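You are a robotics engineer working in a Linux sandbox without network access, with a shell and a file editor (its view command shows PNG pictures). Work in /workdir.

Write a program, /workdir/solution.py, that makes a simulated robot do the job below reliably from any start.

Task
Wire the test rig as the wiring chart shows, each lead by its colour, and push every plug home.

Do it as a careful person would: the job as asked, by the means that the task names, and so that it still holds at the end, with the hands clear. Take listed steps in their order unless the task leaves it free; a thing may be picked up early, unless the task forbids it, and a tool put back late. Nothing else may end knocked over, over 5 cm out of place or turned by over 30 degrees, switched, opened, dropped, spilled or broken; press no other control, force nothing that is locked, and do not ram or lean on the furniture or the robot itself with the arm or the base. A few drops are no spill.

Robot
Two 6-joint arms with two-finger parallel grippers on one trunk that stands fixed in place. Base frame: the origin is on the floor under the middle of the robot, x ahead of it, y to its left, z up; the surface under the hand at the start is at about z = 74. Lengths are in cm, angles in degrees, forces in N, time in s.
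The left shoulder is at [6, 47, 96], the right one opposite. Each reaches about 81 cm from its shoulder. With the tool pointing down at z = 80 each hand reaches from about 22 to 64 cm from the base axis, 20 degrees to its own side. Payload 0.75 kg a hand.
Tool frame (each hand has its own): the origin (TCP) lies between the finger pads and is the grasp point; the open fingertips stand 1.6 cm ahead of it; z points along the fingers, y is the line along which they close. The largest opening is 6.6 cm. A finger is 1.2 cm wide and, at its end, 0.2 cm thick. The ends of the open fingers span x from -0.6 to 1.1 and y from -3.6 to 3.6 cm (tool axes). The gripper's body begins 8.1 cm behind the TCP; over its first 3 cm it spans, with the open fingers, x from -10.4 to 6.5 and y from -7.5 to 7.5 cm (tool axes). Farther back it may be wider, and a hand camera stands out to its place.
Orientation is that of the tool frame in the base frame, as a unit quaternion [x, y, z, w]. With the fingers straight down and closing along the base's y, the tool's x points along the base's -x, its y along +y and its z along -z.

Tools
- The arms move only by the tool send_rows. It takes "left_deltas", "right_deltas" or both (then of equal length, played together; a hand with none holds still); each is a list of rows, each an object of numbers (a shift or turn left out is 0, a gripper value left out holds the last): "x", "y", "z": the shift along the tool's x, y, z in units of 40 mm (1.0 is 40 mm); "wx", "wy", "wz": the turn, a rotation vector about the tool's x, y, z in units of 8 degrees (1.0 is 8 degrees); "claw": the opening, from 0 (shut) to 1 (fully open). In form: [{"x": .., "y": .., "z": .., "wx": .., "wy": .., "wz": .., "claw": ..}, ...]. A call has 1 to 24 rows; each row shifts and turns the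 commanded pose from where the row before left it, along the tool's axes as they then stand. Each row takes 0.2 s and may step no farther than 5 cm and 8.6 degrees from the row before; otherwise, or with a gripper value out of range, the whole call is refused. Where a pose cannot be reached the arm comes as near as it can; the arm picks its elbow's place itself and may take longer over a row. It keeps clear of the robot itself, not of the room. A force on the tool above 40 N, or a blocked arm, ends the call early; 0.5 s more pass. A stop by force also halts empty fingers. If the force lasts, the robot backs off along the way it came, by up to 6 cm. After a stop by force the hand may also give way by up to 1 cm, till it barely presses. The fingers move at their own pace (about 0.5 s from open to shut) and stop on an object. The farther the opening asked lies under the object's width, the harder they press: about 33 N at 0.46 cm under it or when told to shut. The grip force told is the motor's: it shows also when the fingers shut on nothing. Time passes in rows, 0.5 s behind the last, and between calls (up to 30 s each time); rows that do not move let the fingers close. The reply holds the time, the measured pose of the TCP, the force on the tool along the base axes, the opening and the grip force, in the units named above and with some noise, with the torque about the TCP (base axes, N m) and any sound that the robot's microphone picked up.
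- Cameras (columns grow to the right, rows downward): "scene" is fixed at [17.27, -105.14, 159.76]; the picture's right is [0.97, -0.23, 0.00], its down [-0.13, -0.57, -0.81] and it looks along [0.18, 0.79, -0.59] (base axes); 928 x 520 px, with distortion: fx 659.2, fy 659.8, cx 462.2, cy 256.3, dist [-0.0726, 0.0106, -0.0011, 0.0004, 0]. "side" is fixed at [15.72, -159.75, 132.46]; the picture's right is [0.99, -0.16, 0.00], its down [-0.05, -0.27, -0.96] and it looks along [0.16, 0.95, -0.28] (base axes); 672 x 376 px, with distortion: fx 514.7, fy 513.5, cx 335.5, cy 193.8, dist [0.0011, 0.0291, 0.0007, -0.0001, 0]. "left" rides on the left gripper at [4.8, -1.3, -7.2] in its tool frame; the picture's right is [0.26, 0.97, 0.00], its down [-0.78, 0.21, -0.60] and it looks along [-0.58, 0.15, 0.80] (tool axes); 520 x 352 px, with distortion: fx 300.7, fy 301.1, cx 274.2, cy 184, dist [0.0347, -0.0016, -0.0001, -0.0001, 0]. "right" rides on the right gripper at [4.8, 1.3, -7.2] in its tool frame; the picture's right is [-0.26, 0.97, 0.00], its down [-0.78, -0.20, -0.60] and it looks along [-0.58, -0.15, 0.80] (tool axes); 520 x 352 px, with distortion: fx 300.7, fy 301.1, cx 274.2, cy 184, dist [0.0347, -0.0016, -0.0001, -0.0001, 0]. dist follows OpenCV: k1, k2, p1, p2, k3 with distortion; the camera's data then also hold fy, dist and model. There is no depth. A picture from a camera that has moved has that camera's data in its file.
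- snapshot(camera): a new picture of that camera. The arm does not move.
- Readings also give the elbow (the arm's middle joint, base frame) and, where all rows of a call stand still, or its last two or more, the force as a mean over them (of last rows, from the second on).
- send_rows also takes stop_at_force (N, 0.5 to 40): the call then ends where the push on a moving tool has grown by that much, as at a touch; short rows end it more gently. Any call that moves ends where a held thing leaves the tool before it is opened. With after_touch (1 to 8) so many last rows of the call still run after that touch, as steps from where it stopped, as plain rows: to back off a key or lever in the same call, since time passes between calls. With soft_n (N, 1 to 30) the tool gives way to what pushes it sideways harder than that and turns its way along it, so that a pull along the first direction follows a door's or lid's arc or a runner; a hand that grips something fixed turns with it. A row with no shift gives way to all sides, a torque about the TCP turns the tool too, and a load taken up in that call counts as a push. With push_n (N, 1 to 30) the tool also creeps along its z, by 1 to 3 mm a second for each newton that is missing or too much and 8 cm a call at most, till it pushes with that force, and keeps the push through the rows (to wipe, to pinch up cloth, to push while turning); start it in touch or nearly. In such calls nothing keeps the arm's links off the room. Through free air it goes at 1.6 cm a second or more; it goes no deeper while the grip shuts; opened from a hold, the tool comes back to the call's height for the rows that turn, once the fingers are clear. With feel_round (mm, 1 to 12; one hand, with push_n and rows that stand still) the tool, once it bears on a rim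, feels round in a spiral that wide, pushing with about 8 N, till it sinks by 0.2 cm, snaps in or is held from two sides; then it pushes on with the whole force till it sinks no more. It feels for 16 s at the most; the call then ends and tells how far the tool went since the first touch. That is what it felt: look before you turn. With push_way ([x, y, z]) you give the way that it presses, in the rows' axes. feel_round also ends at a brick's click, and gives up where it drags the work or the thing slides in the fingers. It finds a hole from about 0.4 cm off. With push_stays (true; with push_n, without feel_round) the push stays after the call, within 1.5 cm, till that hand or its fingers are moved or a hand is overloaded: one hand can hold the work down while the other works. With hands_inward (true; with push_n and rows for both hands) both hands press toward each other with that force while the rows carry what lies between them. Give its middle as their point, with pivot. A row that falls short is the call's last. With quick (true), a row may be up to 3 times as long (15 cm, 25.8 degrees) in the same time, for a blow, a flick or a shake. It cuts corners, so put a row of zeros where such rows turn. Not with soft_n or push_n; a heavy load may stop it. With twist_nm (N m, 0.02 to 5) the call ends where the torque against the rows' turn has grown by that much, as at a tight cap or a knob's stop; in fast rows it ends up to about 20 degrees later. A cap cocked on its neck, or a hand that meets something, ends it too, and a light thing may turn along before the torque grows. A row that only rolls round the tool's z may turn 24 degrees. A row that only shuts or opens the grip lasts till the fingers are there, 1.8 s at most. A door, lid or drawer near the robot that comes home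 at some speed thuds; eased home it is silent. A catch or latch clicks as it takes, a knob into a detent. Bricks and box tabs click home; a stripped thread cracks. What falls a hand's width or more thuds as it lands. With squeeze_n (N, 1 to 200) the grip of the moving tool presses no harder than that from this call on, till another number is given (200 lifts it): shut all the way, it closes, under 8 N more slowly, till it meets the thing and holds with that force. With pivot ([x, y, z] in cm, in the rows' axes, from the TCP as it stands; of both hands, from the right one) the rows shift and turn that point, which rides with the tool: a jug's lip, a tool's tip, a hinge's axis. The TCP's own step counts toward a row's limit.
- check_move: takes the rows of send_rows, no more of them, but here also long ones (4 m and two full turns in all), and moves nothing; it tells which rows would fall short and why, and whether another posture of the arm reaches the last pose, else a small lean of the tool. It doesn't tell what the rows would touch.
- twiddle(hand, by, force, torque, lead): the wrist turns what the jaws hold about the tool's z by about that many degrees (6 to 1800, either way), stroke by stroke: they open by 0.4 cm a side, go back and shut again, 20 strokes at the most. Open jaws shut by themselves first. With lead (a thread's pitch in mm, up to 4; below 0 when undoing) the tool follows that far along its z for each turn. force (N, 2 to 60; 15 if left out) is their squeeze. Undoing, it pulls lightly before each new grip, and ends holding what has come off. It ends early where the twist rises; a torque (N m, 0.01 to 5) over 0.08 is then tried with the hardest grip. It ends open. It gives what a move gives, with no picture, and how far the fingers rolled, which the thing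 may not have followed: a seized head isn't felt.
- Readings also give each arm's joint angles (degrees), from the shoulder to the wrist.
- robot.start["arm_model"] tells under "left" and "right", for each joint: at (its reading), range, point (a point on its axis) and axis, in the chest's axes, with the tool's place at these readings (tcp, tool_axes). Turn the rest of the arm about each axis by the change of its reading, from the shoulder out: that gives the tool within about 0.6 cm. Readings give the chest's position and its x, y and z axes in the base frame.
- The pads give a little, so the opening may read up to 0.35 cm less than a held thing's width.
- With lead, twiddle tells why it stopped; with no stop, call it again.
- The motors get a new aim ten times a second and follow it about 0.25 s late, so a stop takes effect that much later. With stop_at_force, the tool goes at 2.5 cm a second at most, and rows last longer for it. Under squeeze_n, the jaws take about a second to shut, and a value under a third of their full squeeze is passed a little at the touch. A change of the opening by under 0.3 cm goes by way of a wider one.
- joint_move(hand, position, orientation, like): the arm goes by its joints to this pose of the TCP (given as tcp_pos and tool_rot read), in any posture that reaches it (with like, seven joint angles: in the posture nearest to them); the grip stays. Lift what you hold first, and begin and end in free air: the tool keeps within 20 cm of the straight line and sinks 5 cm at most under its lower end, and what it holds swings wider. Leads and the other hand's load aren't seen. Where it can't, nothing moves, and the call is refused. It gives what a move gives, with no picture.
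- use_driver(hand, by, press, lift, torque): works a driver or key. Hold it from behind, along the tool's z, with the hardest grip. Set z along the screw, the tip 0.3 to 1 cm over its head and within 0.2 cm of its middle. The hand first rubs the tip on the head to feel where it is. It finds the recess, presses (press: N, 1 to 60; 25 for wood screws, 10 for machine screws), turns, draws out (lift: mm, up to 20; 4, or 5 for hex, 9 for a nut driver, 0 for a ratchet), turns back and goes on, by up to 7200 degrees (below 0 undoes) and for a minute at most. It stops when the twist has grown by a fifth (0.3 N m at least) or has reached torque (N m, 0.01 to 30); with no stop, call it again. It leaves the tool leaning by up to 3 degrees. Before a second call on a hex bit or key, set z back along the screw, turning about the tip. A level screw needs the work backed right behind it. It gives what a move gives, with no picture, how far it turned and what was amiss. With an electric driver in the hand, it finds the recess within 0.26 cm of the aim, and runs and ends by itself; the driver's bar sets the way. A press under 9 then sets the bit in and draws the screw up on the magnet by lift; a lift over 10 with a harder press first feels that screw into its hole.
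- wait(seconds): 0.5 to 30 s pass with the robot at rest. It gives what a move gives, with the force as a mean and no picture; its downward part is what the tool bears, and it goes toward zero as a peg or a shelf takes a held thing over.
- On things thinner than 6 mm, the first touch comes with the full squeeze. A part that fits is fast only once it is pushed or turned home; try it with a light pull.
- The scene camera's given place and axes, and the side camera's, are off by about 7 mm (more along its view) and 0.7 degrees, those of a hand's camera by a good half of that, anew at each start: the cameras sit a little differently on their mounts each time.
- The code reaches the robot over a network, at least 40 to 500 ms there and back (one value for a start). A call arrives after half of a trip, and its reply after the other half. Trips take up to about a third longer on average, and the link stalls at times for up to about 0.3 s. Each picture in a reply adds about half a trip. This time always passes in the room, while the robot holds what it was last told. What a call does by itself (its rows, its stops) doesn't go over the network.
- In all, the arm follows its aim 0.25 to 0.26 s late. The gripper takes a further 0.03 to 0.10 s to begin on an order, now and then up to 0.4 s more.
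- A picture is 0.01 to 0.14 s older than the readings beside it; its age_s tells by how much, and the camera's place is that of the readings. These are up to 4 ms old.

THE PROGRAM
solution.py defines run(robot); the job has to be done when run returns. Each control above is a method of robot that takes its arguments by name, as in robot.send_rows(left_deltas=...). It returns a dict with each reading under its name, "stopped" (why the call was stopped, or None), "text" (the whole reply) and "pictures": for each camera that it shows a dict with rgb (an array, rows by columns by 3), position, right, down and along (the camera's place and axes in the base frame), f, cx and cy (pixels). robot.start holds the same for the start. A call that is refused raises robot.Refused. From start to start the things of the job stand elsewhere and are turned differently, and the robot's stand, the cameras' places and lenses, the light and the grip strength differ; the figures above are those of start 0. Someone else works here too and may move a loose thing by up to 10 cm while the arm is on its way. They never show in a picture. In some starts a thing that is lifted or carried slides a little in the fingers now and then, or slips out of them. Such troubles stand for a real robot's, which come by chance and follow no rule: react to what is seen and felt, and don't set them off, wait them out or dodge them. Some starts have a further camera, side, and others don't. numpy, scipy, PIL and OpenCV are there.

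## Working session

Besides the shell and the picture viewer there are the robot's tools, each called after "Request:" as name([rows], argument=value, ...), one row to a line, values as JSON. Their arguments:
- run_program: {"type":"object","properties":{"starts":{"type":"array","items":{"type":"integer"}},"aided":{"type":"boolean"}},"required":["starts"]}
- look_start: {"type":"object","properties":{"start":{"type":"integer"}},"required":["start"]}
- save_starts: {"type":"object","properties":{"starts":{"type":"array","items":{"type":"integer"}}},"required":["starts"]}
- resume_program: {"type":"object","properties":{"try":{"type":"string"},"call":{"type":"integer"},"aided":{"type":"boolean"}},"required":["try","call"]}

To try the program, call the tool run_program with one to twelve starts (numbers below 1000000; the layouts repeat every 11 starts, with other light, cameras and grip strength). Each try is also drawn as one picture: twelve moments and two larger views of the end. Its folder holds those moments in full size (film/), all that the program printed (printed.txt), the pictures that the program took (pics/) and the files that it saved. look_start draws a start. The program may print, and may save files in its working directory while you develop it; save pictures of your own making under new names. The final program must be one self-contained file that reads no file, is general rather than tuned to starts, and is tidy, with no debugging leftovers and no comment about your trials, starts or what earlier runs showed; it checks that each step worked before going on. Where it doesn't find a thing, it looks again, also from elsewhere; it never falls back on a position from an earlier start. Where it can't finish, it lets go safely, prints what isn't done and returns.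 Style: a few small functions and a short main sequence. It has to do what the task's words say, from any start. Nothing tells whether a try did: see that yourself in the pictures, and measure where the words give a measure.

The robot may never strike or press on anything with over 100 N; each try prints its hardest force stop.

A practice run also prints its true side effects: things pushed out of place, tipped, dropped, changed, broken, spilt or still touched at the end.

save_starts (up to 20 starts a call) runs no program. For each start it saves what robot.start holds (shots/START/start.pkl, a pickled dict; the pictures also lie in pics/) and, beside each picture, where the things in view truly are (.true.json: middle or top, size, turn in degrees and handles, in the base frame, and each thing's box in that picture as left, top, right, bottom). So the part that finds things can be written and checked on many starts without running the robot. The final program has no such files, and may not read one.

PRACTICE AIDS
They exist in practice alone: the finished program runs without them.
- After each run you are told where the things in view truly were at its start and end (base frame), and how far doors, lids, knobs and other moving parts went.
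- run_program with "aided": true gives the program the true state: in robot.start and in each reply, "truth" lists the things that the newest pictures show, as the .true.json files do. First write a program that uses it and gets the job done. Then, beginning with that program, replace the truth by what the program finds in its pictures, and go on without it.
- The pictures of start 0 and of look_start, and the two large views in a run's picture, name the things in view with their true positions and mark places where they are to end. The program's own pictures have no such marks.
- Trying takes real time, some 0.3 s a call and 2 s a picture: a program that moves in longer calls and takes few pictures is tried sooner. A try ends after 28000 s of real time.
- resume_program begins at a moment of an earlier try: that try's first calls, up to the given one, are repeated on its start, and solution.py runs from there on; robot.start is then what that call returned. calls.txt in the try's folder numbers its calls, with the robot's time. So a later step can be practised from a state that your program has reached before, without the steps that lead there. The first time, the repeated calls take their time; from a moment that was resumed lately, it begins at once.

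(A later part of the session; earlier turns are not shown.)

```bash
cd /workdir; cat src/d_job.py | sed -n 1,620p
```

```text
# ---------------------------------------------------------------- what is known

CELL = 0.125
CELLS = grid(np.arange(-30, 0, CELL), np.arange(-56, 60, CELL), [0.35]).reshape(round(30 / CELL), -1, 3)


class Job:
    """The wiring, the sockets that are done, and where the loose plugs and the cables were last seen."""

    def __init__(self, robot):
        self.arms = [Arm(robot, "left"), Arm(robot, "right")]
        self.wiring, self.done, self.gaps, self.plugs, self.fresh = {}, set(), {}, [], []
        self.table = np.full((len(COLOURS), *CELLS.shape[:2]), 0.2, np.float32)
        self.setbacks, self.parked, self.last_seen, self.least_quality = Counter(), set(), {}, 0.42

    def heard(self, sound):
        return sum(arm.sounds[sound] for arm in self.arms)

    def sockets(self, colour):
        return [socket for socket, wanted in self.wiring.items() if wanted == colour]

    def open_sockets(self, colour=None):
        return [socket for socket, wanted in self.wiring.items() if socket not in self.done and colour in (None, wanted)]

    def anchors(self, colour):
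        return [seated(socket) for socket in self.sockets(colour) if socket in self.done]

    def loose(self, colour):
        return [plug for plug in self.plugs if plug.colour == colour]

    def unseen(self):
        """The open sockets of leads that have a plug unaccounted for."""
        return [socket for socket in self.open_sockets()
                if len(self.loose(self.wiring[socket])) < len(self.open_sockets(self.wiring[socket]))]

    def forget(self, plug):
        self.last_seen[plug.colour] = plug.pose
        self.plugs = [other for other in self.plugs if other is not plug]

    def disturb(self):
        """Notes that a hand is about to touch the leads, so that what was measured no longer counts."""
        self.gaps, self.fresh = {}, []

    def park(self, arm):
        if arm not in self.parked:
            berth = tool_pose((-24, 38 * arm.sign, 22))
            arm.travel(berth)
            if arm.flipped:
                arm.unwind(berth)
            self.parked.add(arm)

    def go(self, arm, target, opening=FULL_OPENING):
        """Takes an empty hand somewhere, with the other out of its way."""
        for other in self.arms:
            if other is not arm or arm.flipped:
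                self.park(other)
        self.parked.discard(arm)
        arm.travel(target, claw=opening)

    def glance(self, arm):
        """Takes a picture and refines the arm's calibration; gives it whole, and without fingers and seated plugs."""
        picture = arm.picture()
        picture.maps = colour_maps(arm.past_fingers(picture))
        seats = [carry(seated(socket), plug_hull(socket.kind)) for socket in self.done]
        view = arm.past_fingers(picture).without(np.linalg.inv(picture.pose), seats)
        arm.register(view)
        picture.pose = view.pose
        return picture, view

    def look(self, arm):
        """Notes how the seated plugs sit and where the loose ones lie."""
        picture, view = self.glance(arm)
        shown = shows_well(view, CELLS)
        self.table[:, shown] = colours_in(view, CELLS[shown])
        for socket in list(self.done):
            gap = socket_gap(arm.past_fingers(picture), socket, self.wiring[socket])
            if gap == np.inf:
                print(f"The plug has come out of {socket.name}")
                note("GONE", socket.name)
                self.done.discard(socket)
                self.last_seen[self.wiring[socket]] = seated(socket, 3)
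            elif gap is not None:
                self.gaps[socket] = gap
        for colour, kind in {self.wiring[socket]: socket.kind for socket in self.open_sockets()}.items():
            self.remember(view, colour, find_plugs(view, colour, kind, self.least_quality))
        return view

    def remember(self, view, colour, found):
        kept = [old for old in self.loose(colour) if all(distance(old.pose, new.pose) > 2.2 for new in found)
                and not shows_well(view, carry(old.pose, plug_hull(old.kind))).all()]
        self.last_seen.update((colour, old.pose) for old in self.loose(colour)
                              if all(distance(old.pose, other.pose) > 2.2 for other in found + kept))
        ranked = sorted(found + kept, key=lambda plug: -plug.quality - 0.25 * (plug.view is view))
        self.plugs = [plug for plug in self.plugs if plug.colour != colour] + ranked[:len(self.open_sockets(colour))]

    def colours_at(self, points):
        """How much each point of the table looked like each lead's colour when it was last seen."""
        return np.array([on_map(layer, points) for layer in self.table])


def on_map(layer, points):
    return sample(layer, (points[..., :2] - CELLS[0, 0, :2])[..., ::-1] / CELL)


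def plug_hull(kind):
    return np.r_[body_corners(kind), grid([-BODY / 2 - RELIEF], (-0.3, 0.3), (-0.3, 0.3))]


def shows_well(view, points):
    sight = view.pose[:3, 3] - points
    return view.sees(view.project(points)) & (np.hypot(sight[..., 0], sight[..., 1]) < 1.1 * sight[..., 2])


def colours_in(view, points):
    pixels = view.project(points)
    return np.array([sample(view.maps[colour], pixels) for colour in (*HUES, "surely white")])


def trace_cable(job, plug):
    """Follows a plug's cable; gives its length from the plug's middle, its frame and any lead that covers it there."""
    own, bends, ahead = COLOURS.index(plug.colour), np.linspace(-24, 24, 9), np.array([0.5, 1.0, 1.5, 2.0])
    point, yaw, trail = carry(plug.pose, (-1.8, 0, 0))[:2], heading(plug.pose), []
    for length in np.arange(2.3, 22, 0.5):
        ways = np.radians(yaw + bends)
        probes = point - ahead[:, None] * np.c_[np.cos(ways), np.sin(ways)][:, None]
        shown = job.colours_at(probes)
        score = np.maximum(shown[own], 0.5 * shown.max(0)).mean(1) - 0.003 * abs(bends)
        best = score.argmax()
        beside = point + np.outer((-0.8, 0.8), (-np.sin(ways[best]), np.cos(ways[best])))
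        if score[best] < 0.3 or (length > 3 and job.colours_at(beside)[own].min() > 0.6):
            break
        point, yaw, here = probes[best, 0], yaw + bends[best], shown[:, best, 0]
        cover = COLOURS[here.argmax()] if here.max() > 0.5 > here[own] else None
        trail.append((length, shift(*point) @ turn("z", yaw - bends[best] / 2), cover))
    return trail


# ---------------------------------------------------------------- getting to know the place

def calibrate(job, arm):
    """Lets a hand learn its errors from its own fingers and from the rig's sockets."""
    for lean in (0, 8, -8):
        arm.forget()
        pictures = []
        for x, y, z, yaw, tilt in ((-16, 15, 12, -10, 20), (-13, 21, 9, -10, 28), (-16, 28, 12, 10, 12), (-13, 34, 9, 10, 16)):
            job.go(arm, tool_pose((x, y * arm.sign, z), yaw, tilt + lean))
            pictures.append(arm.picture())
        mounted = arm.learn_mount(pictures)
        if sum(arm.register(arm.past_fingers(picture)) for picture in pictures) >= 3 and mounted:
            return
    raise Mishap(f"the {arm.side} hand's camera doesn't make out the rig")


def read_chart(job):
    """Reads the colour for each socket from the chart, from more places until it makes sense."""
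    votes = {socket: Counter() for socket in SOCKETS}
    for arm in reversed(job.arms):
        for yaw in (-15, 0, -30):
            job.go(arm, tool_pose((-16, 6 * arm.sign, 24), yaw * arm.sign, 66))
            for socket, colour in zip(SOCKETS, symbol_colours(arm.past_fingers(arm.picture()))):
                votes[socket].update([colour] if colour else [])
            wiring = {socket: max(tally, key=tally.get) for socket, tally in votes.items() if tally}
            pairs = Counter((colour, socket.kind) for socket, colour in wiring.items())
            note("chart", list(wiring.values()))
            if len(wiring) == len(SOCKETS) and set(pairs.values()) == {2} and len(pairs) == len(set(wiring.values())):
                return wiring
    raise Mishap("the wiring chart can't be read")


def posts(job):
    """The places from which the hands look over the table."""
    return [(arm, x, y * arm.sign) for arm in job.arms[::-1] for x, ys in ((-24, (8, 24, 40)), (-14, (40, 24, 8))) for y in ys]


def survey(job, places, turned=0):
    for arm, x, y in places:
        job.go(arm, tool_pose((x, y, 17), turned - 10 * arm.sign, 0))
        job.look(arm)
    note("survey", " ".join("%s(%.0f,%.0f,%d)" % (p.colour[:2], *p.pose[:2, 3], heading(p.pose)) + "?" * int(p.quality < 0.6) for p in job.plugs), "missing", len(job.unseen()))


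def search(job):
    """Has a quick look for plugs that have gone missing, where they are likeliest."""
    likely = [job.last_seen.get(job.wiring[socket], seated(socket, 5)) for socket in job.unseen()]
    for post in sorted(posts(job), key=lambda post: min(distance(shift(post[1] + 5, post[2]), place) for place in likely)
                       + 12 * (post[0] in job.parked))[:2]:
        if job.unseen():
            survey(job, [post])


# ---------------------------------------------------------------- grips

# A grip's place along the lead, the tool's lean, and whether the hand faces the plug's nose.
Grip = namedtuple("Grip", "along tilt facing")
TILTS = (21, 17, 26, 12, 31, 35, 39, 42)
HOVER, SPARE = 4.0, 1.1
UNDER_PLUG = np.concatenate([grid(along, (-half, 0, half), np.arange(0.3, 3.9, 0.5))
                             for along, half in ((np.arange(-BODY, 0, 0.5), 0.8), ((-3.3, -3.8), 0.35))])
HAND = np.array([(x, y * np.interp(x, (-10.4, -2.5, 2.5, 6.5), (2.5, 7.5, 7.5, 3.5)), -8.1)
                 for x, y in grid(np.linspace(-10.4, 6.5, 14), np.linspace(-1, 1, 9))])


def on_cable(grip):
    return grip.along < -BODY / 2


def thickness(kind, along):
    return CABLE_WIDTH + 0.2 if along < -BODY / 2 else MAKES[kind].width


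def footing(plug):
    """The frame of a plug's underside; one that lies nearly flat is taken to lie on the table."""
    x, y, z = plug.pose[:3, 3] - (0, 0, MAKES[plug.kind].height / 2)
    if z < 0.3 and abs(dip(plug.pose)) < 7:
        return shift(x, y) @ turn("z", heading(plug.pose))
    middle = shift(*plug.pose[:3, 3]) @ turn("z", heading(plug.pose)) @ turn("y", dip(plug.pose))
    return shift(z=max(0.2 - z, 0)) @ middle @ shift(z=-MAKES[plug.kind].height / 2)


def grasp_pose(foot, grip, above=0.0):
    """The tool's pose with the fingertips on both sides of a lead, just over its underside."""
    sine, cosine = np.sin(np.radians(grip.tilt)), np.cos(np.radians(grip.tilt))
    height = TIP_Z * cosine + TIP_BACK * sine + (0.0 if on_cable(grip) else 0.22)
    stance = shift(z=above) @ foot @ shift(grip.along) @ turn("z", 180 * grip.facing)
    return stance @ tool_pose((0.3 * cosine - 1.45 * sine, 0, height), 0, grip.tilt)


def usual_hold(kind, grip):
    """A plug's pose in the tool's frame after an exact grasp."""
    return np.linalg.solve(grasp_pose(np.eye(4), grip), shift(z=MAKES[kind].height / 2))


def within_fingers(tool, opening, points):
    """Whether any of these points lies in a finger or between the two."""
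    x, y, z = carry(np.linalg.inv(tool), points).T
    front, back = finger_corners(opening, 1, TIP_Z - z)
    return ((z < TIP_Z) & (x > front[0] - 0.2) & (x < back[0] + 0.2) & (abs(y) < back[1] + 0.2)).any()


def overhung(sockets, points):
    """How likely these points are to lie under the plugs of these sockets, or under the start of their cables."""
    x, y = points[:, :2].T
    under = [abs(y - socket.y) < np.interp(x, (-8, -4), (2.0, 0.9)) for socket in sockets]
    return np.mean(np.any(under, axis=0) * np.interp(x, (-10, -5), (0, 1)))


def fits(job, arm, tool, opening, twist=80):
    """Whether the arm reaches a pose, with its hand clear of the table, the devices and the plugs in them."""
    x, y, z = carry(tool, np.concatenate([HAND, *finger_solids(opening)])).T
    for _, middle, width, height, _, _ in DEVICES:
        if ((x > -0.15) & (abs(y - middle) < width / 2 + 1) & (z < height + 1.4)).any():
            return False
    for socket in job.done:
        if abs(socket.y - tool[1, 3]) < 8 and within_fingers(tool, opening, UNDER_PLUG + (0, socket.y, 0)):
            return False
    return z.min() > -0.2 and abs(heading(tool @ turn("y", 180))) < 150 and arm.margin(tool, twist) > 3


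def can_grasp(job, arm, foot, kind, grip):
    return all(fits(job, arm, grasp_pose(foot, grip, above), thickness(kind, grip.along) + SPARE) for above in (0, HOVER))


def can_insert(job, arm, socket, hold):
    return arm.sign * socket.y > -13 and fits(job, arm, seated(socket, -0.2) @ np.linalg.inv(hold), MAKES[socket.kind].width)


def nearer_first(job, y):
    return sorted(job.arms, key=lambda arm: -arm.sign * y)


def direct_grip(job, foot, socket, along):
    """An arm and a grip that can take a plug from this place right into the socket, or None."""
    for droop, tilt, arm in product((8, 0), TILTS, nearer_first(job, foot[1, 3] + socket.y)):
        grip = Grip(along, tilt, False)
        if (all(can_insert(job, arm, socket, usual_hold(socket.kind, grip) @ turn("y", -pitch)) for pitch in {droop, 0})
                and can_grasp(job, arm, foot, socket.kind, grip)):
            return arm, grip
    return None


def any_grip(job, foot, kind, along):
    """An arm and a grip that can at least pick a lead up, to lay it down better, or None."""
    tilts = (2, 10, 18, 26) if along < -BODY / 2 else (16, 8, 26, 34)
    for facing, tilt, arm in product((False, True), tilts, nearer_first(job, foot[1, 3])):
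        if can_grasp(job, arm, foot, kind, Grip(along, tilt, facing)):
            return arm, Grip(along, tilt, facing)
    return None


def strays(job, plug, points, views):
    """For each colour, which of these points show it, other than on the plug itself and as far as the views agree."""
    least = np.array([0.4 if colour == "white" else 0.6 for colour in COLOURS])[:, None]
    shown = np.where(views[0].sees(views[0].project(points)), colours_in(views[0], points), job.colours_at(points)) > least
    for view in views[1:]:
        shown[:len(HUES)] &= (colours_in(view, points)[:len(HUES)] > 0.3) | ~view.sees(view.project(points))
    into_plug = np.linalg.inv(plug.pose)
    eye, points = carry(into_plug, views[0].pose[:3, 3]), carry(into_plug, points)
    shown[COLOURS.index(plug.colour)] &= beside_body(points, eye, plug.kind, 0.2)
    shown[-1] &= beside_body(points - (1.5, 0, 0), eye - (1.5, 0, 0), plug.kind, 0) | (points[:, 0] < 0.6)
    return shown


def crowding(job, plug, foot, along, views):
    """For each lead, how much of it is in the way where the fingers come down, and between them."""
    make, loose = MAKES[plug.kind], along < -BODY / 2
    side = (CABLE_WIDTH if loose else make.width) / 2
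    landing = grid(along + np.linspace(-0.66, 0.66, 5), np.outer((1, -1), side + np.array([0.25, 0.5, 0.8])), (0.2, 1.1, 2.0))
    if loose:
        between = grid(along + np.arange(-pull_back(along) - 1, 1.3, 0.4), (-0.3, 0.3), (0.3, 1.3))
< truncated lines 312-385 >
    """The cost of gripping a lead at this place, and whether that would take no other cable along."""
    cage = grid(along + np.array([-1.2, -0.3, 0.6]), np.array([-0.5, 0, 0.5]) * (thickness(plug.kind, along) + SPARE), [0])
    cost = job.setbacks[plug.colour, round(along / 3)] + 3 * blocked(job, plug, foot, along)
    cost += 6 * overhung(job.done, carry(foot, cage))
    crowds = crowding(job, plug, foot, along, views)
    crowd, fixed = crowds.sum(), sum(each for each, colour in zip(crowds, COLOURS) if job.anchors(colour))
    cost += 6 * crowd / (crowd + 5) if along < -BODY / 2 else min(0.3 * crowd, 0.6 + 0.04 * crowd) + np.interp(fixed, (3, 12), (0, 1))
    return cost, crowd < 2.5 + 2 * job.setbacks[plug.colour]


def holds_to_try(job, plug, views, by_cable):
    """Places to grip a plug or its cable, each with its cost and whether it is clean, the cheapest first."""
    trail, anchors = trace_cable(job, plug) if by_cable else [], job.anchors(plug.colour)
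    places = [(extra, footing(plug), along) for along, extra in ((-0.4, 0), (-0.8, 0.3), (0.1, 0.3), (0.5, 0.7))]
    places += [(2.4 + 0.06 * length, frame @ shift(length), -length) for length, frame, _ in trail[2:-3] if length < 17
               and all(10 < distance(shift(z=lift_height(-length)) @ frame, anchor) < CABLE_LENGTH - length for anchor in anchors)]
    holds = []
    for extra, foot, along in places:
        covers = {cover for length, _, cover in trail if length > -along} - {None}
        extra += sum(hooking(job, plug, set(job.sockets(cover)) & job.done, plug.pose[1, 3]) for cover in covers)
        cost, clean = rate_hold(job, plug, views, foot, along)
        holds.append((cost + extra, along, foot, clean))
    return sorted(holds, key=lambda hold: hold[0])


def plan_for(job, plug, views, goal=None):
    """The best way to get a plug to its socket, or out of the way to a goal on the table; None if there is none."""
    socket, best = socket_for(job, plug), None
    for cost, along, foot, clean in holds_to_try(job, plug, views, by_cable=goal is None):
        if best and cost > best.cost:
            break
        direct = direct_grip(job, foot, socket, along) if clean and along > -BODY / 2 and goal is None else None
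        way = direct or (any_grip(job, foot, plug.kind, along) if clean or goal is None else None)
        cost += 0.8 * (not direct and along > -BODY / 2)
        if way and (not best or cost < best.cost):
            best = Plan(cost, plug, socket, foot, *way, clean, bool(direct), goal)
    return best


@cache
def inside_loop(left, right):
    """How far each spot lies inside the loop of a lead that is plugged into these sockets."""
    half, angles = (left.y - right.y) / 2, np.linspace(0, np.pi, 15)
    depth = 1.03 * np.sqrt(max(CABLE_LENGTH ** 2 / 4 - half ** 2, 1))
    bow = np.c_[-BODY - RELIEF - depth * np.sin(angles) ** 0.8, right.y + half * (1 + np.cos(angles))]
    loop = np.r_[[(10, left.y)], bow, [(10, right.y)]].astype(np.float32)
    return np.array([[cv2.pointPolygonTest(loop, spot, True) for spot in row] for row in SPOTS.tolist()], np.float32)


def burial(job, colour, plug):
    """For each spot, the harm that a lead will do to another's plug lying there, by covering or enclosing it."""
    strands = job.sockets(colour)
    inside, tail = inside_loop(*strands), carry(plug.pose, (-12, 0, 0))[:2]
    trails = SPOTS + np.multiply.outer((0, 4, 8), unit(tail - (SPOTS + plug.pose[:2, 3]) / 2))
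    enclosed = np.interp(sample(inside, (trails - SPOTS[0, 0])[..., ::-1]).max(0), (-2, 1), (0, 1))
    return (np.maximum(np.interp(abs(inside), (1.8, 4), (1.6, 0)), 2.4 * shadowing(SPOTS, job.open_sockets(colour)))
            + enclosed * (0.1 + 0.35 * hooking(job, plug, strands, np.mean([socket.y for socket in strands]))))


def lies_over(job, upper, lower):
    """Whether one lead shows in a gap of another's cable."""
    over, under = (job.table[COLOURS.index(colour)] for colour in (upper, lower))
    thin = under - cv2.blur(under, (13, 13))
    radii, angles = grid((0.7, 1.0, 1.4), np.linspace(0, np.pi, 24)).T
    points, ways = CELLS[over > 0.6][:, None, :2], (radii * [np.cos(angles), np.sin(angles)]).T
    return ((on_map(thin, points + ways) > 0.45) & (on_map(thin, points - ways) > 0.45)).any(1).sum() > 5


def dragging(job, colour, later):
    """The harm that a lead does to a later one that lies on it, by dragging it along."""
    way = max(abs(socket_for(job, plug).y - plug.pose[1, 3]) for plug in job.loose(colour))
    return lies_over(job, later, colour) * (0.5 + 0.05 * way)


def spot_of(plug):
    return np.unravel_index(np.linalg.norm(SPOTS - plug.pose[:2, 3], axis=2).argmin(), SPOTS.shape[:2])


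def moving_costs(job, plug):
    """For each spot, the cost of getting a plug out of the way by laying it there."""
    way, x, y = SPOTS - plug.pose[:2, 3], SPOTS[..., 0], SPOTS[..., 1]
    others = np.delete(job.table, COLOURS.index(plug.colour), 0).max(0)
    costs = np.interp(np.linalg.norm(way, axis=2), (2, 3, 12, 20, 21), (2, 0.45, 0.8, 3, 99)) + 0.05 * np.maximum(-way[..., 0], 0)
    span = np.max([np.linalg.norm(SPOTS - (-BODY - RELIEF, socket.y), axis=2) for socket in job.sockets(plug.colour)], axis=0)
    costs += 0.4 * job.setbacks[plug.colour, "moved"] + 0.06 * np.maximum(span - max(span[spot_of(plug)], CABLE_LENGTH - 8), 0)
    costs += 0.5 * min((cost for cost, _, _, clean in holds_to_try(job, plug, [plug.view], by_cable=False) if clean), default=99)
    passed = on_map(cv2.GaussianBlur(others, (0, 0), 1.3 / CELL), SPOTS - np.multiply.outer((0, 0.3, 0.6), way))
    costs += 25 * passed[0] + 12 * passed[1:].max(0) + 2.4 * shadowing(SPOTS, job.done)
    costs += 2 * sum((y - socket.y) * (plug.pose[1, 3] - socket.y) < 0 for socket in job.done) + 99 * ((x > -6) | (x < -20))
    costs[spot_of(plug)] = 0
    return costs


class Forecast:
    """What each order of wiring the leads would cost, with the plugs that are in the way laid aside first."""

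    def __init__(self, job):
        colours = sorted({plug.colour for plug in job.plugs})
        self.ends = {colour: sorted(job.loose(colour), key=lambda plug: -plug.pose[1, 3]) for colour in colours}
        self.moving = {colour: np.array([moving_costs(job, plug) for plug in ends]) for colour, ends in self.ends.items()}
        self.harm = {(first, later): np.array([burial(job, first, plug) for plug in self.ends[later]])
                     for first, later in permutations(colours, 2)}
        drag = {pair: dragging(job, *pair) for pair in self.harm}
        costs = {(colour, frozenset(earlier)): self.arrange(colour, earlier)[0] + sum(drag[first, colour] for first in earlier)
                 for colour in colours for count in range(len(colours)) for earlier in combinations(set(colours) - {colour}, count)}
        totals = sorted((sum(costs[colour, frozenset(order[:turn])] for turn, colour in enumerate(order)), order)
                        for order in permutations(colours) if order)
        self.regret = {order[0]: total - totals[0][0] for total, order in reversed(totals)}
        self.order = {order[0]: order for _, order in reversed(totals)}

    def arrange(self, colour, earlier):
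        """The cost and the spots for a lead's plugs to wait at, side by side, while these leads are wired."""
        costs = self.moving[colour] + sum(self.harm[first, colour] for first in earlier)
        by_y = costs.min(1)
        total = by_y[0] if len(costs) == 1 else by_y[0][:, None] + by_y[1] + SPACING
        columns = np.unravel_index(total.argmin(), total.shape)
        return total.min(), [(each[:, column].argmin(), column) for each, column in zip(costs, columns)]

    def in_the_way(self, first):
        """The plugs to lay aside before this lead is wired, each with its goal; of a pair, the one that makes room."""
        order = self.order[first]
        for turn, colour in enumerate(order[1:], 1):
            ends, spots = self.ends[colour], self.arrange(colour, order[:turn])[1]
            moves = [(plug, SPOTS[spot]) for plug, spot in zip(ends, spots) if spot != spot_of(plug)]
            if any(harm[spot_of(plug)] - harm[spot] > 0.9 for plug, spot, harm in zip(ends, spots, self.harm[first, colour])):
                yield moves[0 if sum(goal[1] - plug.pose[1, 3] for plug, goal in moves) > 0 else -1]


def best_plan(job):
    """The plug to go on with: a lead that is begun is finished first, and none is buried without need."""
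    forecast, choices = Forecast(job), []
    for plug in job.plugs:
        socket, y = socket_for(job, plug), plug.pose[1, 3]
        rank = -2.0 if job.anchors(plug.colour) else forecast.regret[plug.colour]
        rank += sum(1.5 * ((y - twin.pose[1, 3]) * (socket.y - twin.pose[1, 3]) < 0) + 1.5 * shadowing(twin.pose[:2, 3], [socket])
                    for twin in job.loose(plug.colour) if twin is not plug)
        choices.append((rank + 0.01 * abs(socket.y - y) + job.setbacks[plug.colour], plug))
    best = (np.inf, None)
    for rank, plug in sorted(choices, key=lambda choice: choice[0]):
        plan = plan_for(job, plug, [plug.view]) if rank < best[0] else None
        if plan and rank + 0.6 * plan.cost + 0.3 * (plan.arm in job.parked) < best[0]:
            best = rank + 0.6 * plan.cost + 0.3 * (plan.arm in job.parked), plan
    plan = best[1]
    note("regret", " ".join("%s%.1f" % (c[:2], r) for c, r in forecast.regret.items()), plan and " ".join(c[:2] for c in forecast.order[plan.plug.colour]))
    clearing = forecast.in_the_way(plan.plug.colour) if plan and plan.direct else []
    return next(filter(None, (plan_for(job, plug, [plug.view], goal) for plug, goal in clearing)), plan)


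def clutter(job, plug, places):
    """How much of other leads there is around each of these places for a plug."""
    shown, itself = job.table.copy(), [plug.pose @ shift(along) for along in np.arange(-2, 2.6, 0.5)]
    for frame in itself + [frame for _, frame, _ in trace_cable(job, plug)]:
        shown[COLOURS.index(plug.colour), np.linalg.norm(CELLS[..., :2] - frame[:2, 3], axis=2) < 1.0] = 0
    around = np.r_[grid(np.arange(-2.5, 3.1, 0.5), np.arange(-2.25, 2.3, 0.5), [0]), grid(np.arange(-6, -2.9, 0.5), (-0.5, 0.5), [0])]
    return on_map(cv2.blur(shown.max(0), (3, 3)), around @ places[:, :3, :3].transpose(0, 2, 1) + places[:, None, :3, 3]).mean(1)


def tipped_pose(job, plan, place, roll):
    """The tool's pose that tips a held plug so far over at this place, or None if the arm can't."""
    axis = shift(z=MAKES[plan.plug.kind].height / 2)
    tool = grasp_pose(place @ axis @ turn("x", roll) @ np.linalg.inv(axis), plan.grip, 1.1)
    return tool if fits(job, plan.arm, tool, plan.arm.opening + 1.4, twist=105) else None


def free_place(job, plan, start, reach, roll):
    """A clear place within reach of start to lay a held lead's plug down, if possible one that leads on to its socket."""
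    plug, grip = plan.plug, plan.grip
    yaws = [yaw for yaw in range(-60, 61, 20) if abs(yaw - heading(start)) < 100]
    yaws += [heading(start) - np.sign(heading(start)) * turned for turned in (0, 45, 90)]
    x, y, yaw = grid(np.arange(-21, -5.9, 1.5), np.arange(-48, 52, 1.5), yaws).T
    if plan.goal is not None and not roll:
        x, y, yaw = grid(*plan.goal[:, None], yaws).T
    places = np.array([shift(*spot[:2]) @ turn("z", spot[2]) for spot in zip(x, y, yaw)])
    held, tail = (((np.linalg.inv(start) @ places @ shift(along))[:, :2, 3] - (along, 0)) for along in (grip.along, grip.along - 10))
    moved = np.linalg.norm(held, axis=1)
    costs = 25 * clutter(job, plug, places) + 0.07 * moved + 0.3 * np.maximum(3 - moved, 0) + 0.025 * abs(y - plan.socket.y)
    costs += 0.03 * np.linalg.norm(tail, axis=1) + 0.08 * np.maximum(-tail[:, 0], 0) + 0.003 * abs(yaw)
    costs += 2.4 * shadowing(places[:, :2, 3], job.done)
    best = (np.inf, start)
    for index in [index for index in np.argsort(costs) if moved[index] < reach][:1500]:
        place, cost = places[index], costs[index]
        if cost > best[0]:
            break
        lifted = shift(z=lift_height(grip.along)) @ place @ shift(grip.along)
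        if (all(distance(lifted, anchor) < CABLE_LENGTH - 5 + grip.along for anchor in job.anchors(plug.colour))
                and (not roll or tipped_pose(job, plan, place, roll) is not None) and can_grasp(job, plan.arm, place, plug.kind, grip)):
            onward = all(direct_grip(job, shift(1.5, side) @ place, plan.socket, -0.4) for side in (-2, 2))
            best = min(best, (cost + 0.25 * reach * (not onward), place), key=lambda each: each[0])
    return best[1]


# ---------------------------------------------------------------- handling the plugs

def aimed(target, yaw, tilt, ahead):
    """The tool's pose that has a target at this place in the tool's frame."""
    return tool_pose(target, yaw, tilt) @ shift(*-np.array(ahead))


def look_down(job, arm, place, aside=0.0):
    """Looks at a plug's place and its cable from as steeply above as the arm can."""
    target = carry(place, (-3.5, 0, 0))
    outward = np.degrees(np.arctan2(*(target - arm.shoulder)[1::-1]))
    stances = [aimed(target, yaw + aside, tilt, ahead) for tilt in (-10, 0, 10, 20, 30, 40)
               for ahead in ((-6, 0, 17), (-5, 0, 13)) for yaw in (0, outward)]
    job.go(arm, next((stance for stance in stances if arm.margin(stance) > 3), stances[-1]))
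    job.fresh.append(job.look(arm))


def survey_plan(job, plan):
    """Looks from above until the best plan rests on a fresh and steep view; gives that plan, or None."""
    for _ in range(4):
        if not plan or (plan.plug.view in job.fresh and shows_well(plan.plug.view, plan.plug.pose[:3, 3])):
            return plan
        plug = plan.plug
        look_down(job, nearer_first(job, plug.pose[1, 3] + 5 * plan.arm.sign)[0], plug.pose, 20 * np.sin(7 * job.setbacks[plug.colour]))
        if not any(other.view is job.fresh[-1] and distance(other.pose, plug.pose) < 2.2 for other in job.loose(plug.colour)):
            job.forget(plug)
            job.setbacks[plug.colour] += 0.15
        plan = best_plan(job)
    return None


def cable_near(view, colour, foot, along):
    """The place to grip a cable that was expected here, as a view from right over it shows it; or None."""
    aside, yaw = grid(np.arange(-1.2, 1.25, 0.1), np.arange(-30, 31, 5)).T
    feet = np.array([foot @ shift(along, y) @ turn("z", angle) @ shift(-along) for y, angle in zip(aside, yaw)])
    lines = grid((-0.12, 0.12, -0.5, 0.5), along + np.linspace(-1.4, 1.4, 9), [0.3])[:, [1, 0, 2]]
    shown = colours_in(view, np.array([carry(each, lines) for each in feet]))[COLOURS.index(colour)].reshape(len(feet), 2, -1).mean(2)
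    score = shown @ (1, -0.5) - 0.1 * abs(aside) - 0.002 * abs(yaw)
    return feet[score.argmax()] if score.max() > 0.35 else None


def look_close(job, plan):
    """Looks at a plug or its cable from where it will be gripped; gives the plan that follows, or None."""
    plug, grip = plan.plug, plan.grip
```

```bash
cd /workdir; cat src/d_job.py | sed -n 308,390p
```

```text
    side = (CABLE_WIDTH if loose else make.width) / 2
    landing = grid(along + np.linspace(-0.66, 0.66, 5), np.outer((1, -1), side + np.array([0.25, 0.5, 0.8])), (0.2, 1.1, 2.0))
    if loose:
        between = grid(along + np.arange(-pull_back(along) - 1, 1.3, 0.4), (-0.3, 0.3), (0.3, 1.3))
    else:
        between = grid(along + np.linspace(-0.7, 0.7, 5), side * np.array([-0.7, 0, 0.7]), make.height + np.array([0.2, 1.0]))
    shown = strays(job, plug, carry(foot, np.r_[landing, between]), views)
    own = shown[COLOURS.index(plug.colour)]
    own &= np.r_[(abs(landing[:, 1]) > 0.65) & (landing[:, 2] < 0.5 + (not loose)), np.zeros(len(between), bool)]
    weights = np.r_[np.where(abs(landing[:, 1]) > side + 0.7, 0.3, 1), np.ones(len(between))]
    top = carry(foot, grid(along + np.linspace(-0.6, 0.6, 5), side * np.array([-0.5, 0, 0.5]), [make.height]))
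    hidden = 0 if loose or plug.colour == "white" else (colours_in(views[0], top)[COLOURS.index(plug.colour)] < 0.25).sum()
    itself = weights @ own + 0.7 * hidden + 6 * crossed(job, plug, foot, along, views[0])
    return shown @ weights + itself * (np.array(COLOURS) == plug.colour)


def crossed(job, plug, foot, along, view):
    """Whether the lead's own other half runs across it near this place."""
    side = thickness(plug.kind, along) / 2 + 0.5
    flanks = grid((-side, side), along + np.arange(-2.6, 2.7, 0.2), [0.3])[:, [1, 0, 2]]
    return strays(job, plug, carry(foot, flanks), [view])[COLOURS.index(plug.colour)].reshape(2, -1).any(1).all()


def blocked(job, plug, foot, along):
    """Whether a finger would come down on another loose plug."""
    side = (CABLE_WIDTH if along < -BODY / 2 else MAKES[plug.kind].width) / 2 + SPARE / 2 + 0.15
    tips = carry(foot, grid(along + np.array([-0.5, 0, 0.5]), (-side, side), [0.6]))
    return any((abs(carry(np.linalg.inv(other.pose), tips)) < body_corners(other.kind).max(0) + (0.1, 0.1, 1)).all(1).any()
               for other in job.plugs if other is not plug)


def nose_covered(job, plug):
    points = carry(plug.pose, grid(np.arange(0.4, BODY / 2 + MAKES[plug.kind].nose, 0.25), (-0.95, -0.3, 0.3, 0.95), (0.6, 1.4)))
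    return strays(job, plug, points, [plug.view]).any(0).sum() > 2 or overhung(job.done, points) > 0.1


def pull_back(along):
    """How far a cable that is gripped there is drawn back before it is lifted."""
    return min(1 - along, 6.0)


def lift_height(along):
    return 2.5 - 0.6 * along


# ---------------------------------------------------------------- planning

# A clean grip takes no other cable along; a direct one takes the plug right into its socket.
# A plan with a goal only lays the plug there, out of another lead's way.
Plan = namedtuple("Plan", "cost plug socket foot arm grip clean direct goal")
SPOTS = grid(np.arange(-28.0, 0), np.arange(-49.0, 56)).reshape(28, -1, 2)
# The cost of each pair of places, from right to left, for a lead's left and right plug.
SPACING = np.interp(SPOTS[0, :, 1, None] - SPOTS[0, :, 1], (0, 4, 5, 8, 20, 100), (3, 0.4, 0, 0, 1.5, 5))


def socket_for(job, plug):
    """The plug's socket; the two ends of a lead keep their order from left to right."""
    sockets = job.open_sockets(plug.colour)
    ends = [other.pose[1, 3] for other in job.loose(plug.colour)]
    if len(ends) < 2:
        return min(sockets, key=lambda socket: abs(socket.y - plug.pose[1, 3]))
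    return sockets[0] if plug.pose[1, 3] >= np.mean(ends) else sockets[-1]


def hooking(job, plug, strands, y):
    """The harm in taking a plug from this y over the cables of these sockets, when its own cable lies under them."""
    goal, (left, right) = socket_for(job, plug).y, job.sockets(plug.colour)
    beyond = [abs(goal - strand.y) for strand in strands if (y - strand.y) * (goal - strand.y) < 0]
    return 0.1 * max(beyond, default=0) * (1 + (left.y - right.y) / 15)


def shadowing(spots, sockets):
    """The harm that plugs in these sockets do to a loose one that lies close before them (0 to 1)."""
    lanes = [np.interp(abs(spots[..., 1] - socket.y), (2.2, 4.2), (1, 0)) for socket in sockets]
    return np.interp(spots[..., 0], (-14, -7), (0, 1)) * np.max([0 * spots[..., 0], *lanes], axis=0)


def rate_hold(job, plug, views, foot, along):
    """The cost of gripping a lead at this place, and whether that would take no other cable along."""
    cage = grid(along + np.array([-1.2, -0.3, 0.6]), np.array([-0.5, 0, 0.5]) * (thickness(plug.kind, along) + SPARE), [0])
    cost = job.setbacks[plug.colour, round(along / 3)] + 3 * blocked(job, plug, foot, along)
    cost += 6 * overhung(job.done, carry(foot, cage))
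    crowds = crowding(job, plug, foot, along, views)
```

```bash
cd /workdir; cat src/d_job.py | sed -n 618,950p
```

```text
def look_close(job, plan):
    """Looks at a plug or its cable from where it will be gripped; gives the plan that follows, or None."""
    plug, grip = plan.plug, plan.grip
    target = carry(plan.foot, (grip.along, 0, 0.3)) if on_cable(grip) else plug.pose[:3, 3]
    stance = pose(grasp_pose(plan.foot, grip)[:3, :3], target) @ shift(1, 0, -7.4)
    job.go(plan.arm, shift(z=max(5.6 - stance[2, 3], 0)) @ stance)
    _, view = job.glance(plan.arm)
    found = cable_near(view, plug.colour, plan.foot, grip.along) if on_cable(grip) else plug_in_depth(view, plug)
    if found is None:
        job.fresh.clear()
        plan = None
    elif on_cable(grip):
        note("cable", step_between(plan.foot @ shift(grip.along), found @ shift(grip.along)) * (57, 57, 57, 1, 1, 1), rate_hold(job, plug, [view], found, grip.along))
        as_thought = rate_hold(job, plug, [view], found, grip.along)[1] or not plan.clean
        plan = plan._replace(foot=found) if as_thought and can_grasp(job, plan.arm, found, plug.kind, grip) else None
    else:
        job.forget(plug)
        job.plugs.append(plug._replace(pose=found))
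        plan = plan_for(job, job.plugs[-1], [plug.view, view], plan.goal)
        if plan and on_cable(plan.grip):
            return look_close(job, plan)
    if not plan:
        note("doubt", plug.colour, grip)
        job.setbacks.update({plug.colour: 0.15, (plug.colour, round(grip.along / 3)): 0.8})
    return plan


def descend(job, plan):
    """Brings the half-open fingers down on both sides of a plug or its cable."""
    arm, tool = plan.arm, grasp_pose(plan.foot, plan.grip)
    job.go(arm, shift(z=HOVER) @ tool, thickness(plan.plug.kind, plan.grip.along) + SPARE)
    job.disturb()
    for above in (2.4, 1.0, 0.0):
        arm.move(shift(z=above) @ tool, pace=0.8 if above else 0.4)
    for _ in range(3):
        short = arm.tool[2, 3] - tool[2, 3]
        if short < 0.22 or arm.force[2] > 7:
            break
        arm.move(tool, pace=0.4)
    note("down", arm.tool[:3, 3] - tool[:3, 3], arm.force)
    if short > 0.5:
        raise Mishap("a finger came down on something")
    if arm.force[2] > 9:
        arm.move(shift(z=0.08) @ arm.tool)


def pick(job, plan):
    """Grips a plug or its cable and draws it out from under other cables; gives the plug's pose in the tool's frame."""
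    arm, plug, grip, foot = plan.arm, plan.plug, plan.grip, plan.foot
    width = thickness(plug.kind, grip.along)
    descend(job, plan)
    hold = usual_hold(plug.kind, grip)
    hold[[0, 2], 3] = np.linalg.solve(arm.tool, plug.pose)[[0, 2], 3]
    arm.grip(0)
    while on_cable(grip) and arm.opening < 0.12 and foot[2, 3] < 1.5:
        foot = shift(z=1) @ foot
        arm.move(grasp_pose(foot, grip), claw=width + SPARE, pace=0.4)
        arm.grip(0)
    note("grip", arm.opening, width, arm.force, foot[2, 3])
    if arm.opening < 0.12:
        raise Mishap("the fingers shut on nothing")
    if on_cable(grip) and arm.opening > width + 0.2:
        raise Mishap("the fingers caught more than the cable")
    job.forget(plug)
    back = grasp_pose(foot @ shift(-pull_back(min(grip.along, -2.5))), grip, 0.8)
    if (on_cable(grip) or nose_covered(job, plug)) and fits(job, arm, back, arm.opening):
        note("back")
        arm.move(grasp_pose(foot, grip, 0.3), back, pace=1.0)
    return hold


def holds_plug(arm, kind):
    return -0.23 < arm.opening - MAKES[kind].width < 0.05


def on_its_side(arm, kind):
    make = MAKES[kind]
    return make.width != make.height and not holds_plug(arm, kind) and arm.opening > make.height - 0.3


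def check_hold(job, arm, plug, hold):
    """Looks how the plug sits between the fingers now."""
    camera = arm.tool_in_camera()
    view = job.glance(arm)[0].without(camera, finger_solids(arm.opening, [-arm.sign])[:1], 2)
    found = held_plug(view, plug, camera @ hold)
    change = step_between(camera @ hold, found)
    note("hold", np.degrees(change[:3]), change[3:], arm.opening)
    return np.linalg.solve(camera, found)


def workable_hold(job, arm, socket, hold):
    """The hold to aim by: a plug that the hand can't bring level goes in slightly tipped. None if it is too far off."""
    tip = shift(BODY / 2 + MAKES[socket.kind].nose)
    holds = (hold @ tip @ turn("y", pitch) @ np.linalg.inv(tip) for pitch in (0, 3, -3, 6, -6, 9, -9))
    return next((each for each in holds if can_insert(job, arm, socket, each)), None)


def insert(arm, socket, hold, aside, above):
    """Leads a held plug's nose into a socket and pushes until it snaps home; tells whether it did.

    It comes in from above and from the side away from the shoulder, so that no joint has to reverse.
    """
    nose, outward, snaps = MAKES[socket.kind].nose, np.sign(socket.y - arm.shoulder[1]), arm.sounds["snap"]

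    def at(depth, out=0.0, up=0.0):
        return shift(y=aside + out * outward) @ seated(socket, nose - depth, above + up) @ np.linalg.inv(hold)

    for depth, out, up in ((-1.7, 0.55, 0.6), (-1.1, 0.3, 0.4), (-0.6, 0.12, 0.25), (-0.25, 0, 0.15)):
        arm.move(at(depth, out, up), pace=1.2)
    log = [arm.tool[:3, 3] - at(-0.25, 0, 0.15)[:3, 3]]
    arm.move(at(0, 0, 0.12), at(0.25), pace=0.15, push=3)
    for force in (6, 8, 10, 13, 17, 20, 21, 23):
        depth = (arm.tool @ hold)[0, 3] + BODY / 2 + nose
        log += [force, (arm.tool @ hold @ shift(BODY / 2 + nose))[:3, 3] - (0, socket.y, SOCKET_Z)]
        if force > 6 and depth < 0.025 * force:
            break
        arm.move(at(min(depth + 0.45, nose + 0.15)), pace=0.2, push=force)
        if arm.sounds["snap"] > snaps:
            arm.move(at(nose))
            note("IN", (aside, above), *log)
            return True
    note("MISS", (aside, above), *log)
    arm.move(at(-2.4), pace=0.8)
    return False


def plug_in(job, plan, hold):
    """Brings a held plug to its socket and tries around the hole until it goes in; tells whether it did."""
    arm, socket, colour = plan.arm, plan.socket, plan.plug.colour
    waiting = seated(socket, MAKES[socket.kind].nose + 3.0, 2.5)
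    backdrop = -8 * np.sign(socket.y) if LOOKALIKES.get(colour) == socket.face else 0
    height = TRAVEL_HEIGHT if job.anchors(colour) else TRAVEL_HEIGHT + 4
    for tries in (((0, 0), (0, 0.15)), ((-0.2, 0), (0.2, 0)), ((0, -0.2), (0, 0.35)), ((-0.35, 0.1), (0.35, 0.1))):
        if not holds_plug(arm, socket.kind):
            return False
        arm.travel(shift(y=backdrop) @ waiting @ np.linalg.inv(hold), height)
        hold, height = check_hold(job, arm, plan.plug, hold), 0
        aim = workable_hold(job, arm, socket, hold)
        if aim is None or not holds_plug(arm, socket.kind):
            return False
        if backdrop:
            arm.move(waiting @ np.linalg.inv(aim))
            job.glance(arm)
        if any(insert(arm, socket, aim, *offset) for offset in tries):
            return True
    return False


def let_go(arm):
    """Opens the fingers just enough and takes them out and away."""
    arm.grip(min(arm.opening + 1.4, FULL_OPENING))
    arm.move(arm.tool @ shift(z=-2.6), pace=1.5)
    arm.move(shift(-2.0, 0, 2.8) @ arm.tool, pace=1.5, claw=FULL_OPENING)


def roll_for(job, plan):
    """How far to tip a plug that is held by the wrong faces; a twisted cable allows only one way, so the ways take turns."""
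    arm, plug = plan.arm, plan.plug
    if on_cable(plan.grip) or not on_its_side(arm, plug.kind) or not (plan.clean or arm.opening < MAKES[plug.kind].width):
        return 0
    job.setbacks[plug.colour, "rolled"] += 1
    return 55 * (-1) ** job.setbacks[plug.colour, "rolled"]


def lay_down(job, plan):
    """Lays a held lead's plug down in a clear place, not far off if another cable may come along; gives that place."""
    arm, grip, roll = plan.arm, plan.grip, roll_for(job, plan)
    held = arm.tool @ np.linalg.inv(grasp_pose(np.eye(4), grip))
    start, low = shift(*held[:2, 3]) @ turn("z", heading(held)), on_cable(grip) or held[2, 3] < 2
    sure = plan.clean and not on_cable(grip) and arm.opening < MAKES[plan.plug.kind].width + 0.05
    place = free_place(job, plan, start, 60 if sure or not low else 9, roll)
    note("lay", start[:2, 3], heading(start), place[:2, 3], heading(place))
    if on_cable(grip):
        height = lift_height(grip.along)
        arm.move(grasp_pose(start, grip, height), grasp_pose(place @ shift(-0.3 * grip.along), grip, height - 1), pace=1.5)
    elif low and distance(start, place) < 9:
        arm.move(grasp_pose(start, grip, 1.0), grasp_pose(place, grip, 1.0), pace=1.2)
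    else:
        arm.travel(grasp_pose(place, grip, 3))
    ways = [tipped_pose(job, plan, place, share * roll) for share in (1, 0.8, -1, -0.8) if roll]
    tipped = next((way for way in ways if way is not None), None)
    if tipped is None:
        arm.move(grasp_pose(place, grip, 0.7 if on_cable(grip) else 0.25), pace=1.2)
    else:
        note("ROLL", arm.opening, roll, [way is not None for way in ways])
        arm.move(shift(z=1) @ tipped, tipped, pace=1.2)
    let_go(arm)
    return place


def carry_out(job, plan):
    """Takes a plug to its socket, or else lays it down where the next try is easier."""
    note("DO", plan.arm.side, plan.grip, plan.clean, plan.direct, plan.cost, plan.plug.colour, plan.plug.pose[:3, 3], heading(plan.plug.pose), dip(plan.plug.pose), "" if plan.goal is None else ("CLEAR", plan.goal))
    colour = plan.plug.colour
    hold = pick(job, plan)
    if plan.direct and plug_in(job, plan, hold):
        job.done.add(plan.socket)
        job.setbacks[colour] = job.setbacks[colour, 0] = 0
        let_go(plan.arm)
        job.look(plan.arm)
        return
    job.last_seen[colour] = place = lay_down(job, plan)
    if plan.goal is None:
        job.setbacks[colour, 0] *= 0.5 if on_cable(plan.grip) else 1
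        job.setbacks.update({colour: 0.3 if plan.direct else 0.1, (colour, round(plan.grip.along / 3)): 0.4})
    else:
        job.setbacks[colour, "moved"] += 1
    look_down(job, plan.arm, place)


def press_home(job, socket, gap):
    """Grips a plug that has worked loose in its socket and pushes it in again."""
    job.done.discard(socket)
    ways = [(arm, usual_hold(socket.kind, Grip(-0.4, tilt, False))) for tilt in TILTS for arm in nearer_first(job, socket.y)]
    arm, hold = next((way for way in ways if can_insert(job, way[0], socket, way[1])), ways[-1])
    tool = seated(socket, gap) @ np.linalg.inv(hold)
    job.go(arm, shift(-1, 0, HOVER) @ tool, MAKES[socket.kind].width + SPARE)
    job.disturb()
    for above in (1.2, 0):
        arm.move(shift(z=above) @ tool, pace=0.8)
    arm.grip(0)
    note("PRESS", socket.name, gap, arm.opening)
    if arm.opening > 0.8:
        job.done.add(socket)
        for force, share in ((6, 0.5), (10, 1), (14, 1), (0, 1)):
            arm.move(shift(share * gap + 0.015 * force) @ tool, pace=0.3, push=force)
    let_go(arm)
    job.look(arm)


def recover(job):
    """Puts down whatever the hands hold and gets them clear."""
    for arm in set(job.arms) - job.parked:
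        for step in (put_down, let_go, job.look):
            try:
                step(arm)
            except Mishap as mishap:
                print(f"Trouble with the {arm.side} hand: {mishap}")


def put_down(arm):
    tool = arm.tool
    if 0.12 < arm.opening < 2.4 and tool[2, 3] > 5.5 and arm.reply[arm.side + "_grip_force"] > 10:
        back = shift(min(-9 - tool[0, 3], 0)) @ tool
        arm.move(back, shift(z=2.6 - tool[2, 3]) @ back, pace=1.5)


def carefully(job, step, *arguments):
    """Does one step; after a mishap the hands are emptied and clear. Tells whether it went without one."""
    try:
        step(job, *arguments)
        return True
    except Mishap as mishap:
        print("Trouble:", mishap)
        note("MISHAP", mishap)
        recover(job)
        return False


def attempt(job, plan):
    """Looks again at what a plan rests on, and gets on with one plug."""
    plan = survey_plan(job, plan)
    plan = plan and look_close(job, plan)
    snaps = job.heard("snap")
    if plan and not carefully(job, carry_out, plan):
        job.setbacks.update({plan.plug.colour: 0.3, (plan.plug.colour, round(plan.grip.along / 3)): 1.2})
        if job.heard("snap") > snaps:
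            job.done.add(plan.socket)


def wire_up(job):
    """Works through the plugs, looking for those that go missing, ever less choosily."""
    searches, missing = [(0, 0.42), (0, 0.42), (20, 0.35), (-20, 0.28), (10, 0.2)], len(job.unseen())
    for step in range(60):
        if not job.open_sockets() or max(arm.reply["time_s"] for arm in job.arms) > TIME_LIMIT:
            return
        if job.plugs and len(job.unseen()) > missing:
            carefully(job, search)
        plan = best_plan(job)
        while not plan and searches:
            turned, job.least_quality = searches.pop(0)
            job.plugs = []
            carefully(job, survey, posts(job), turned)
            plan = best_plan(job)
        if not plan:
            return
        missing, pops = len(job.unseen()), job.heard("pop")
        note("PLAN", step, plan.plug.colour, plan.socket.name, np.round(plan.plug.pose[:2, 3]), "t", round(max(a.reply["time_s"] for a in job.arms)), round(time.process_time()))
        if not carefully(job, attempt, plan):
            job.setbacks[plan.plug.colour] += 0.3
        if job.heard("pop") > pops:
            note("POP")
            inspect(job)


def measure_gap(job, socket):
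    arm = nearer_first(job, socket.y + 0.1)[0]
    for aside, yaw in ((-2.2, 0), (0, 25), (0, -25)):
        if socket in job.done and socket not in job.gaps:
            job.go(arm, aimed((-1.5, socket.y + aside, SOCKET_Z), yaw, 14, (-4, 0, 10)))
            job.look(arm)


def inspect(job):
    """Measures how each plug sits and presses home any that isn't seen to be so; tells whether all were."""
    for socket in SOCKETS:
        carefully(job, measure_gap, socket)
    gaps = {socket: job.gaps.get(socket, 0.25) for socket in SOCKETS if socket in job.done}
    note("gaps", np.array(list(gaps.values())))
    loose = [socket for socket, gap in gaps.items() if gap > (0.3 if job.setbacks[socket] else 0.16)]
    for socket in loose:
        job.setbacks[socket] += 1
        carefully(job, press_home, socket, gaps[socket])
    return not loose and not job.open_sockets()


def run(robot):
    job = Job(robot)
    try:
        for arm in job.arms:
            calibrate(job, arm)
        job.wiring = read_chart(job)
        for _ in range(4):
            wire_up(job)
            if inspect(job):
                break
    except Mishap as mishap:
        print("Stopped:", mishap)
    for arm in job.arms:
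        carefully(job, Job.park, arm)
    for socket in SOCKETS:
        if socket not in job.done:
            print("Not wired:", socket.name)
```

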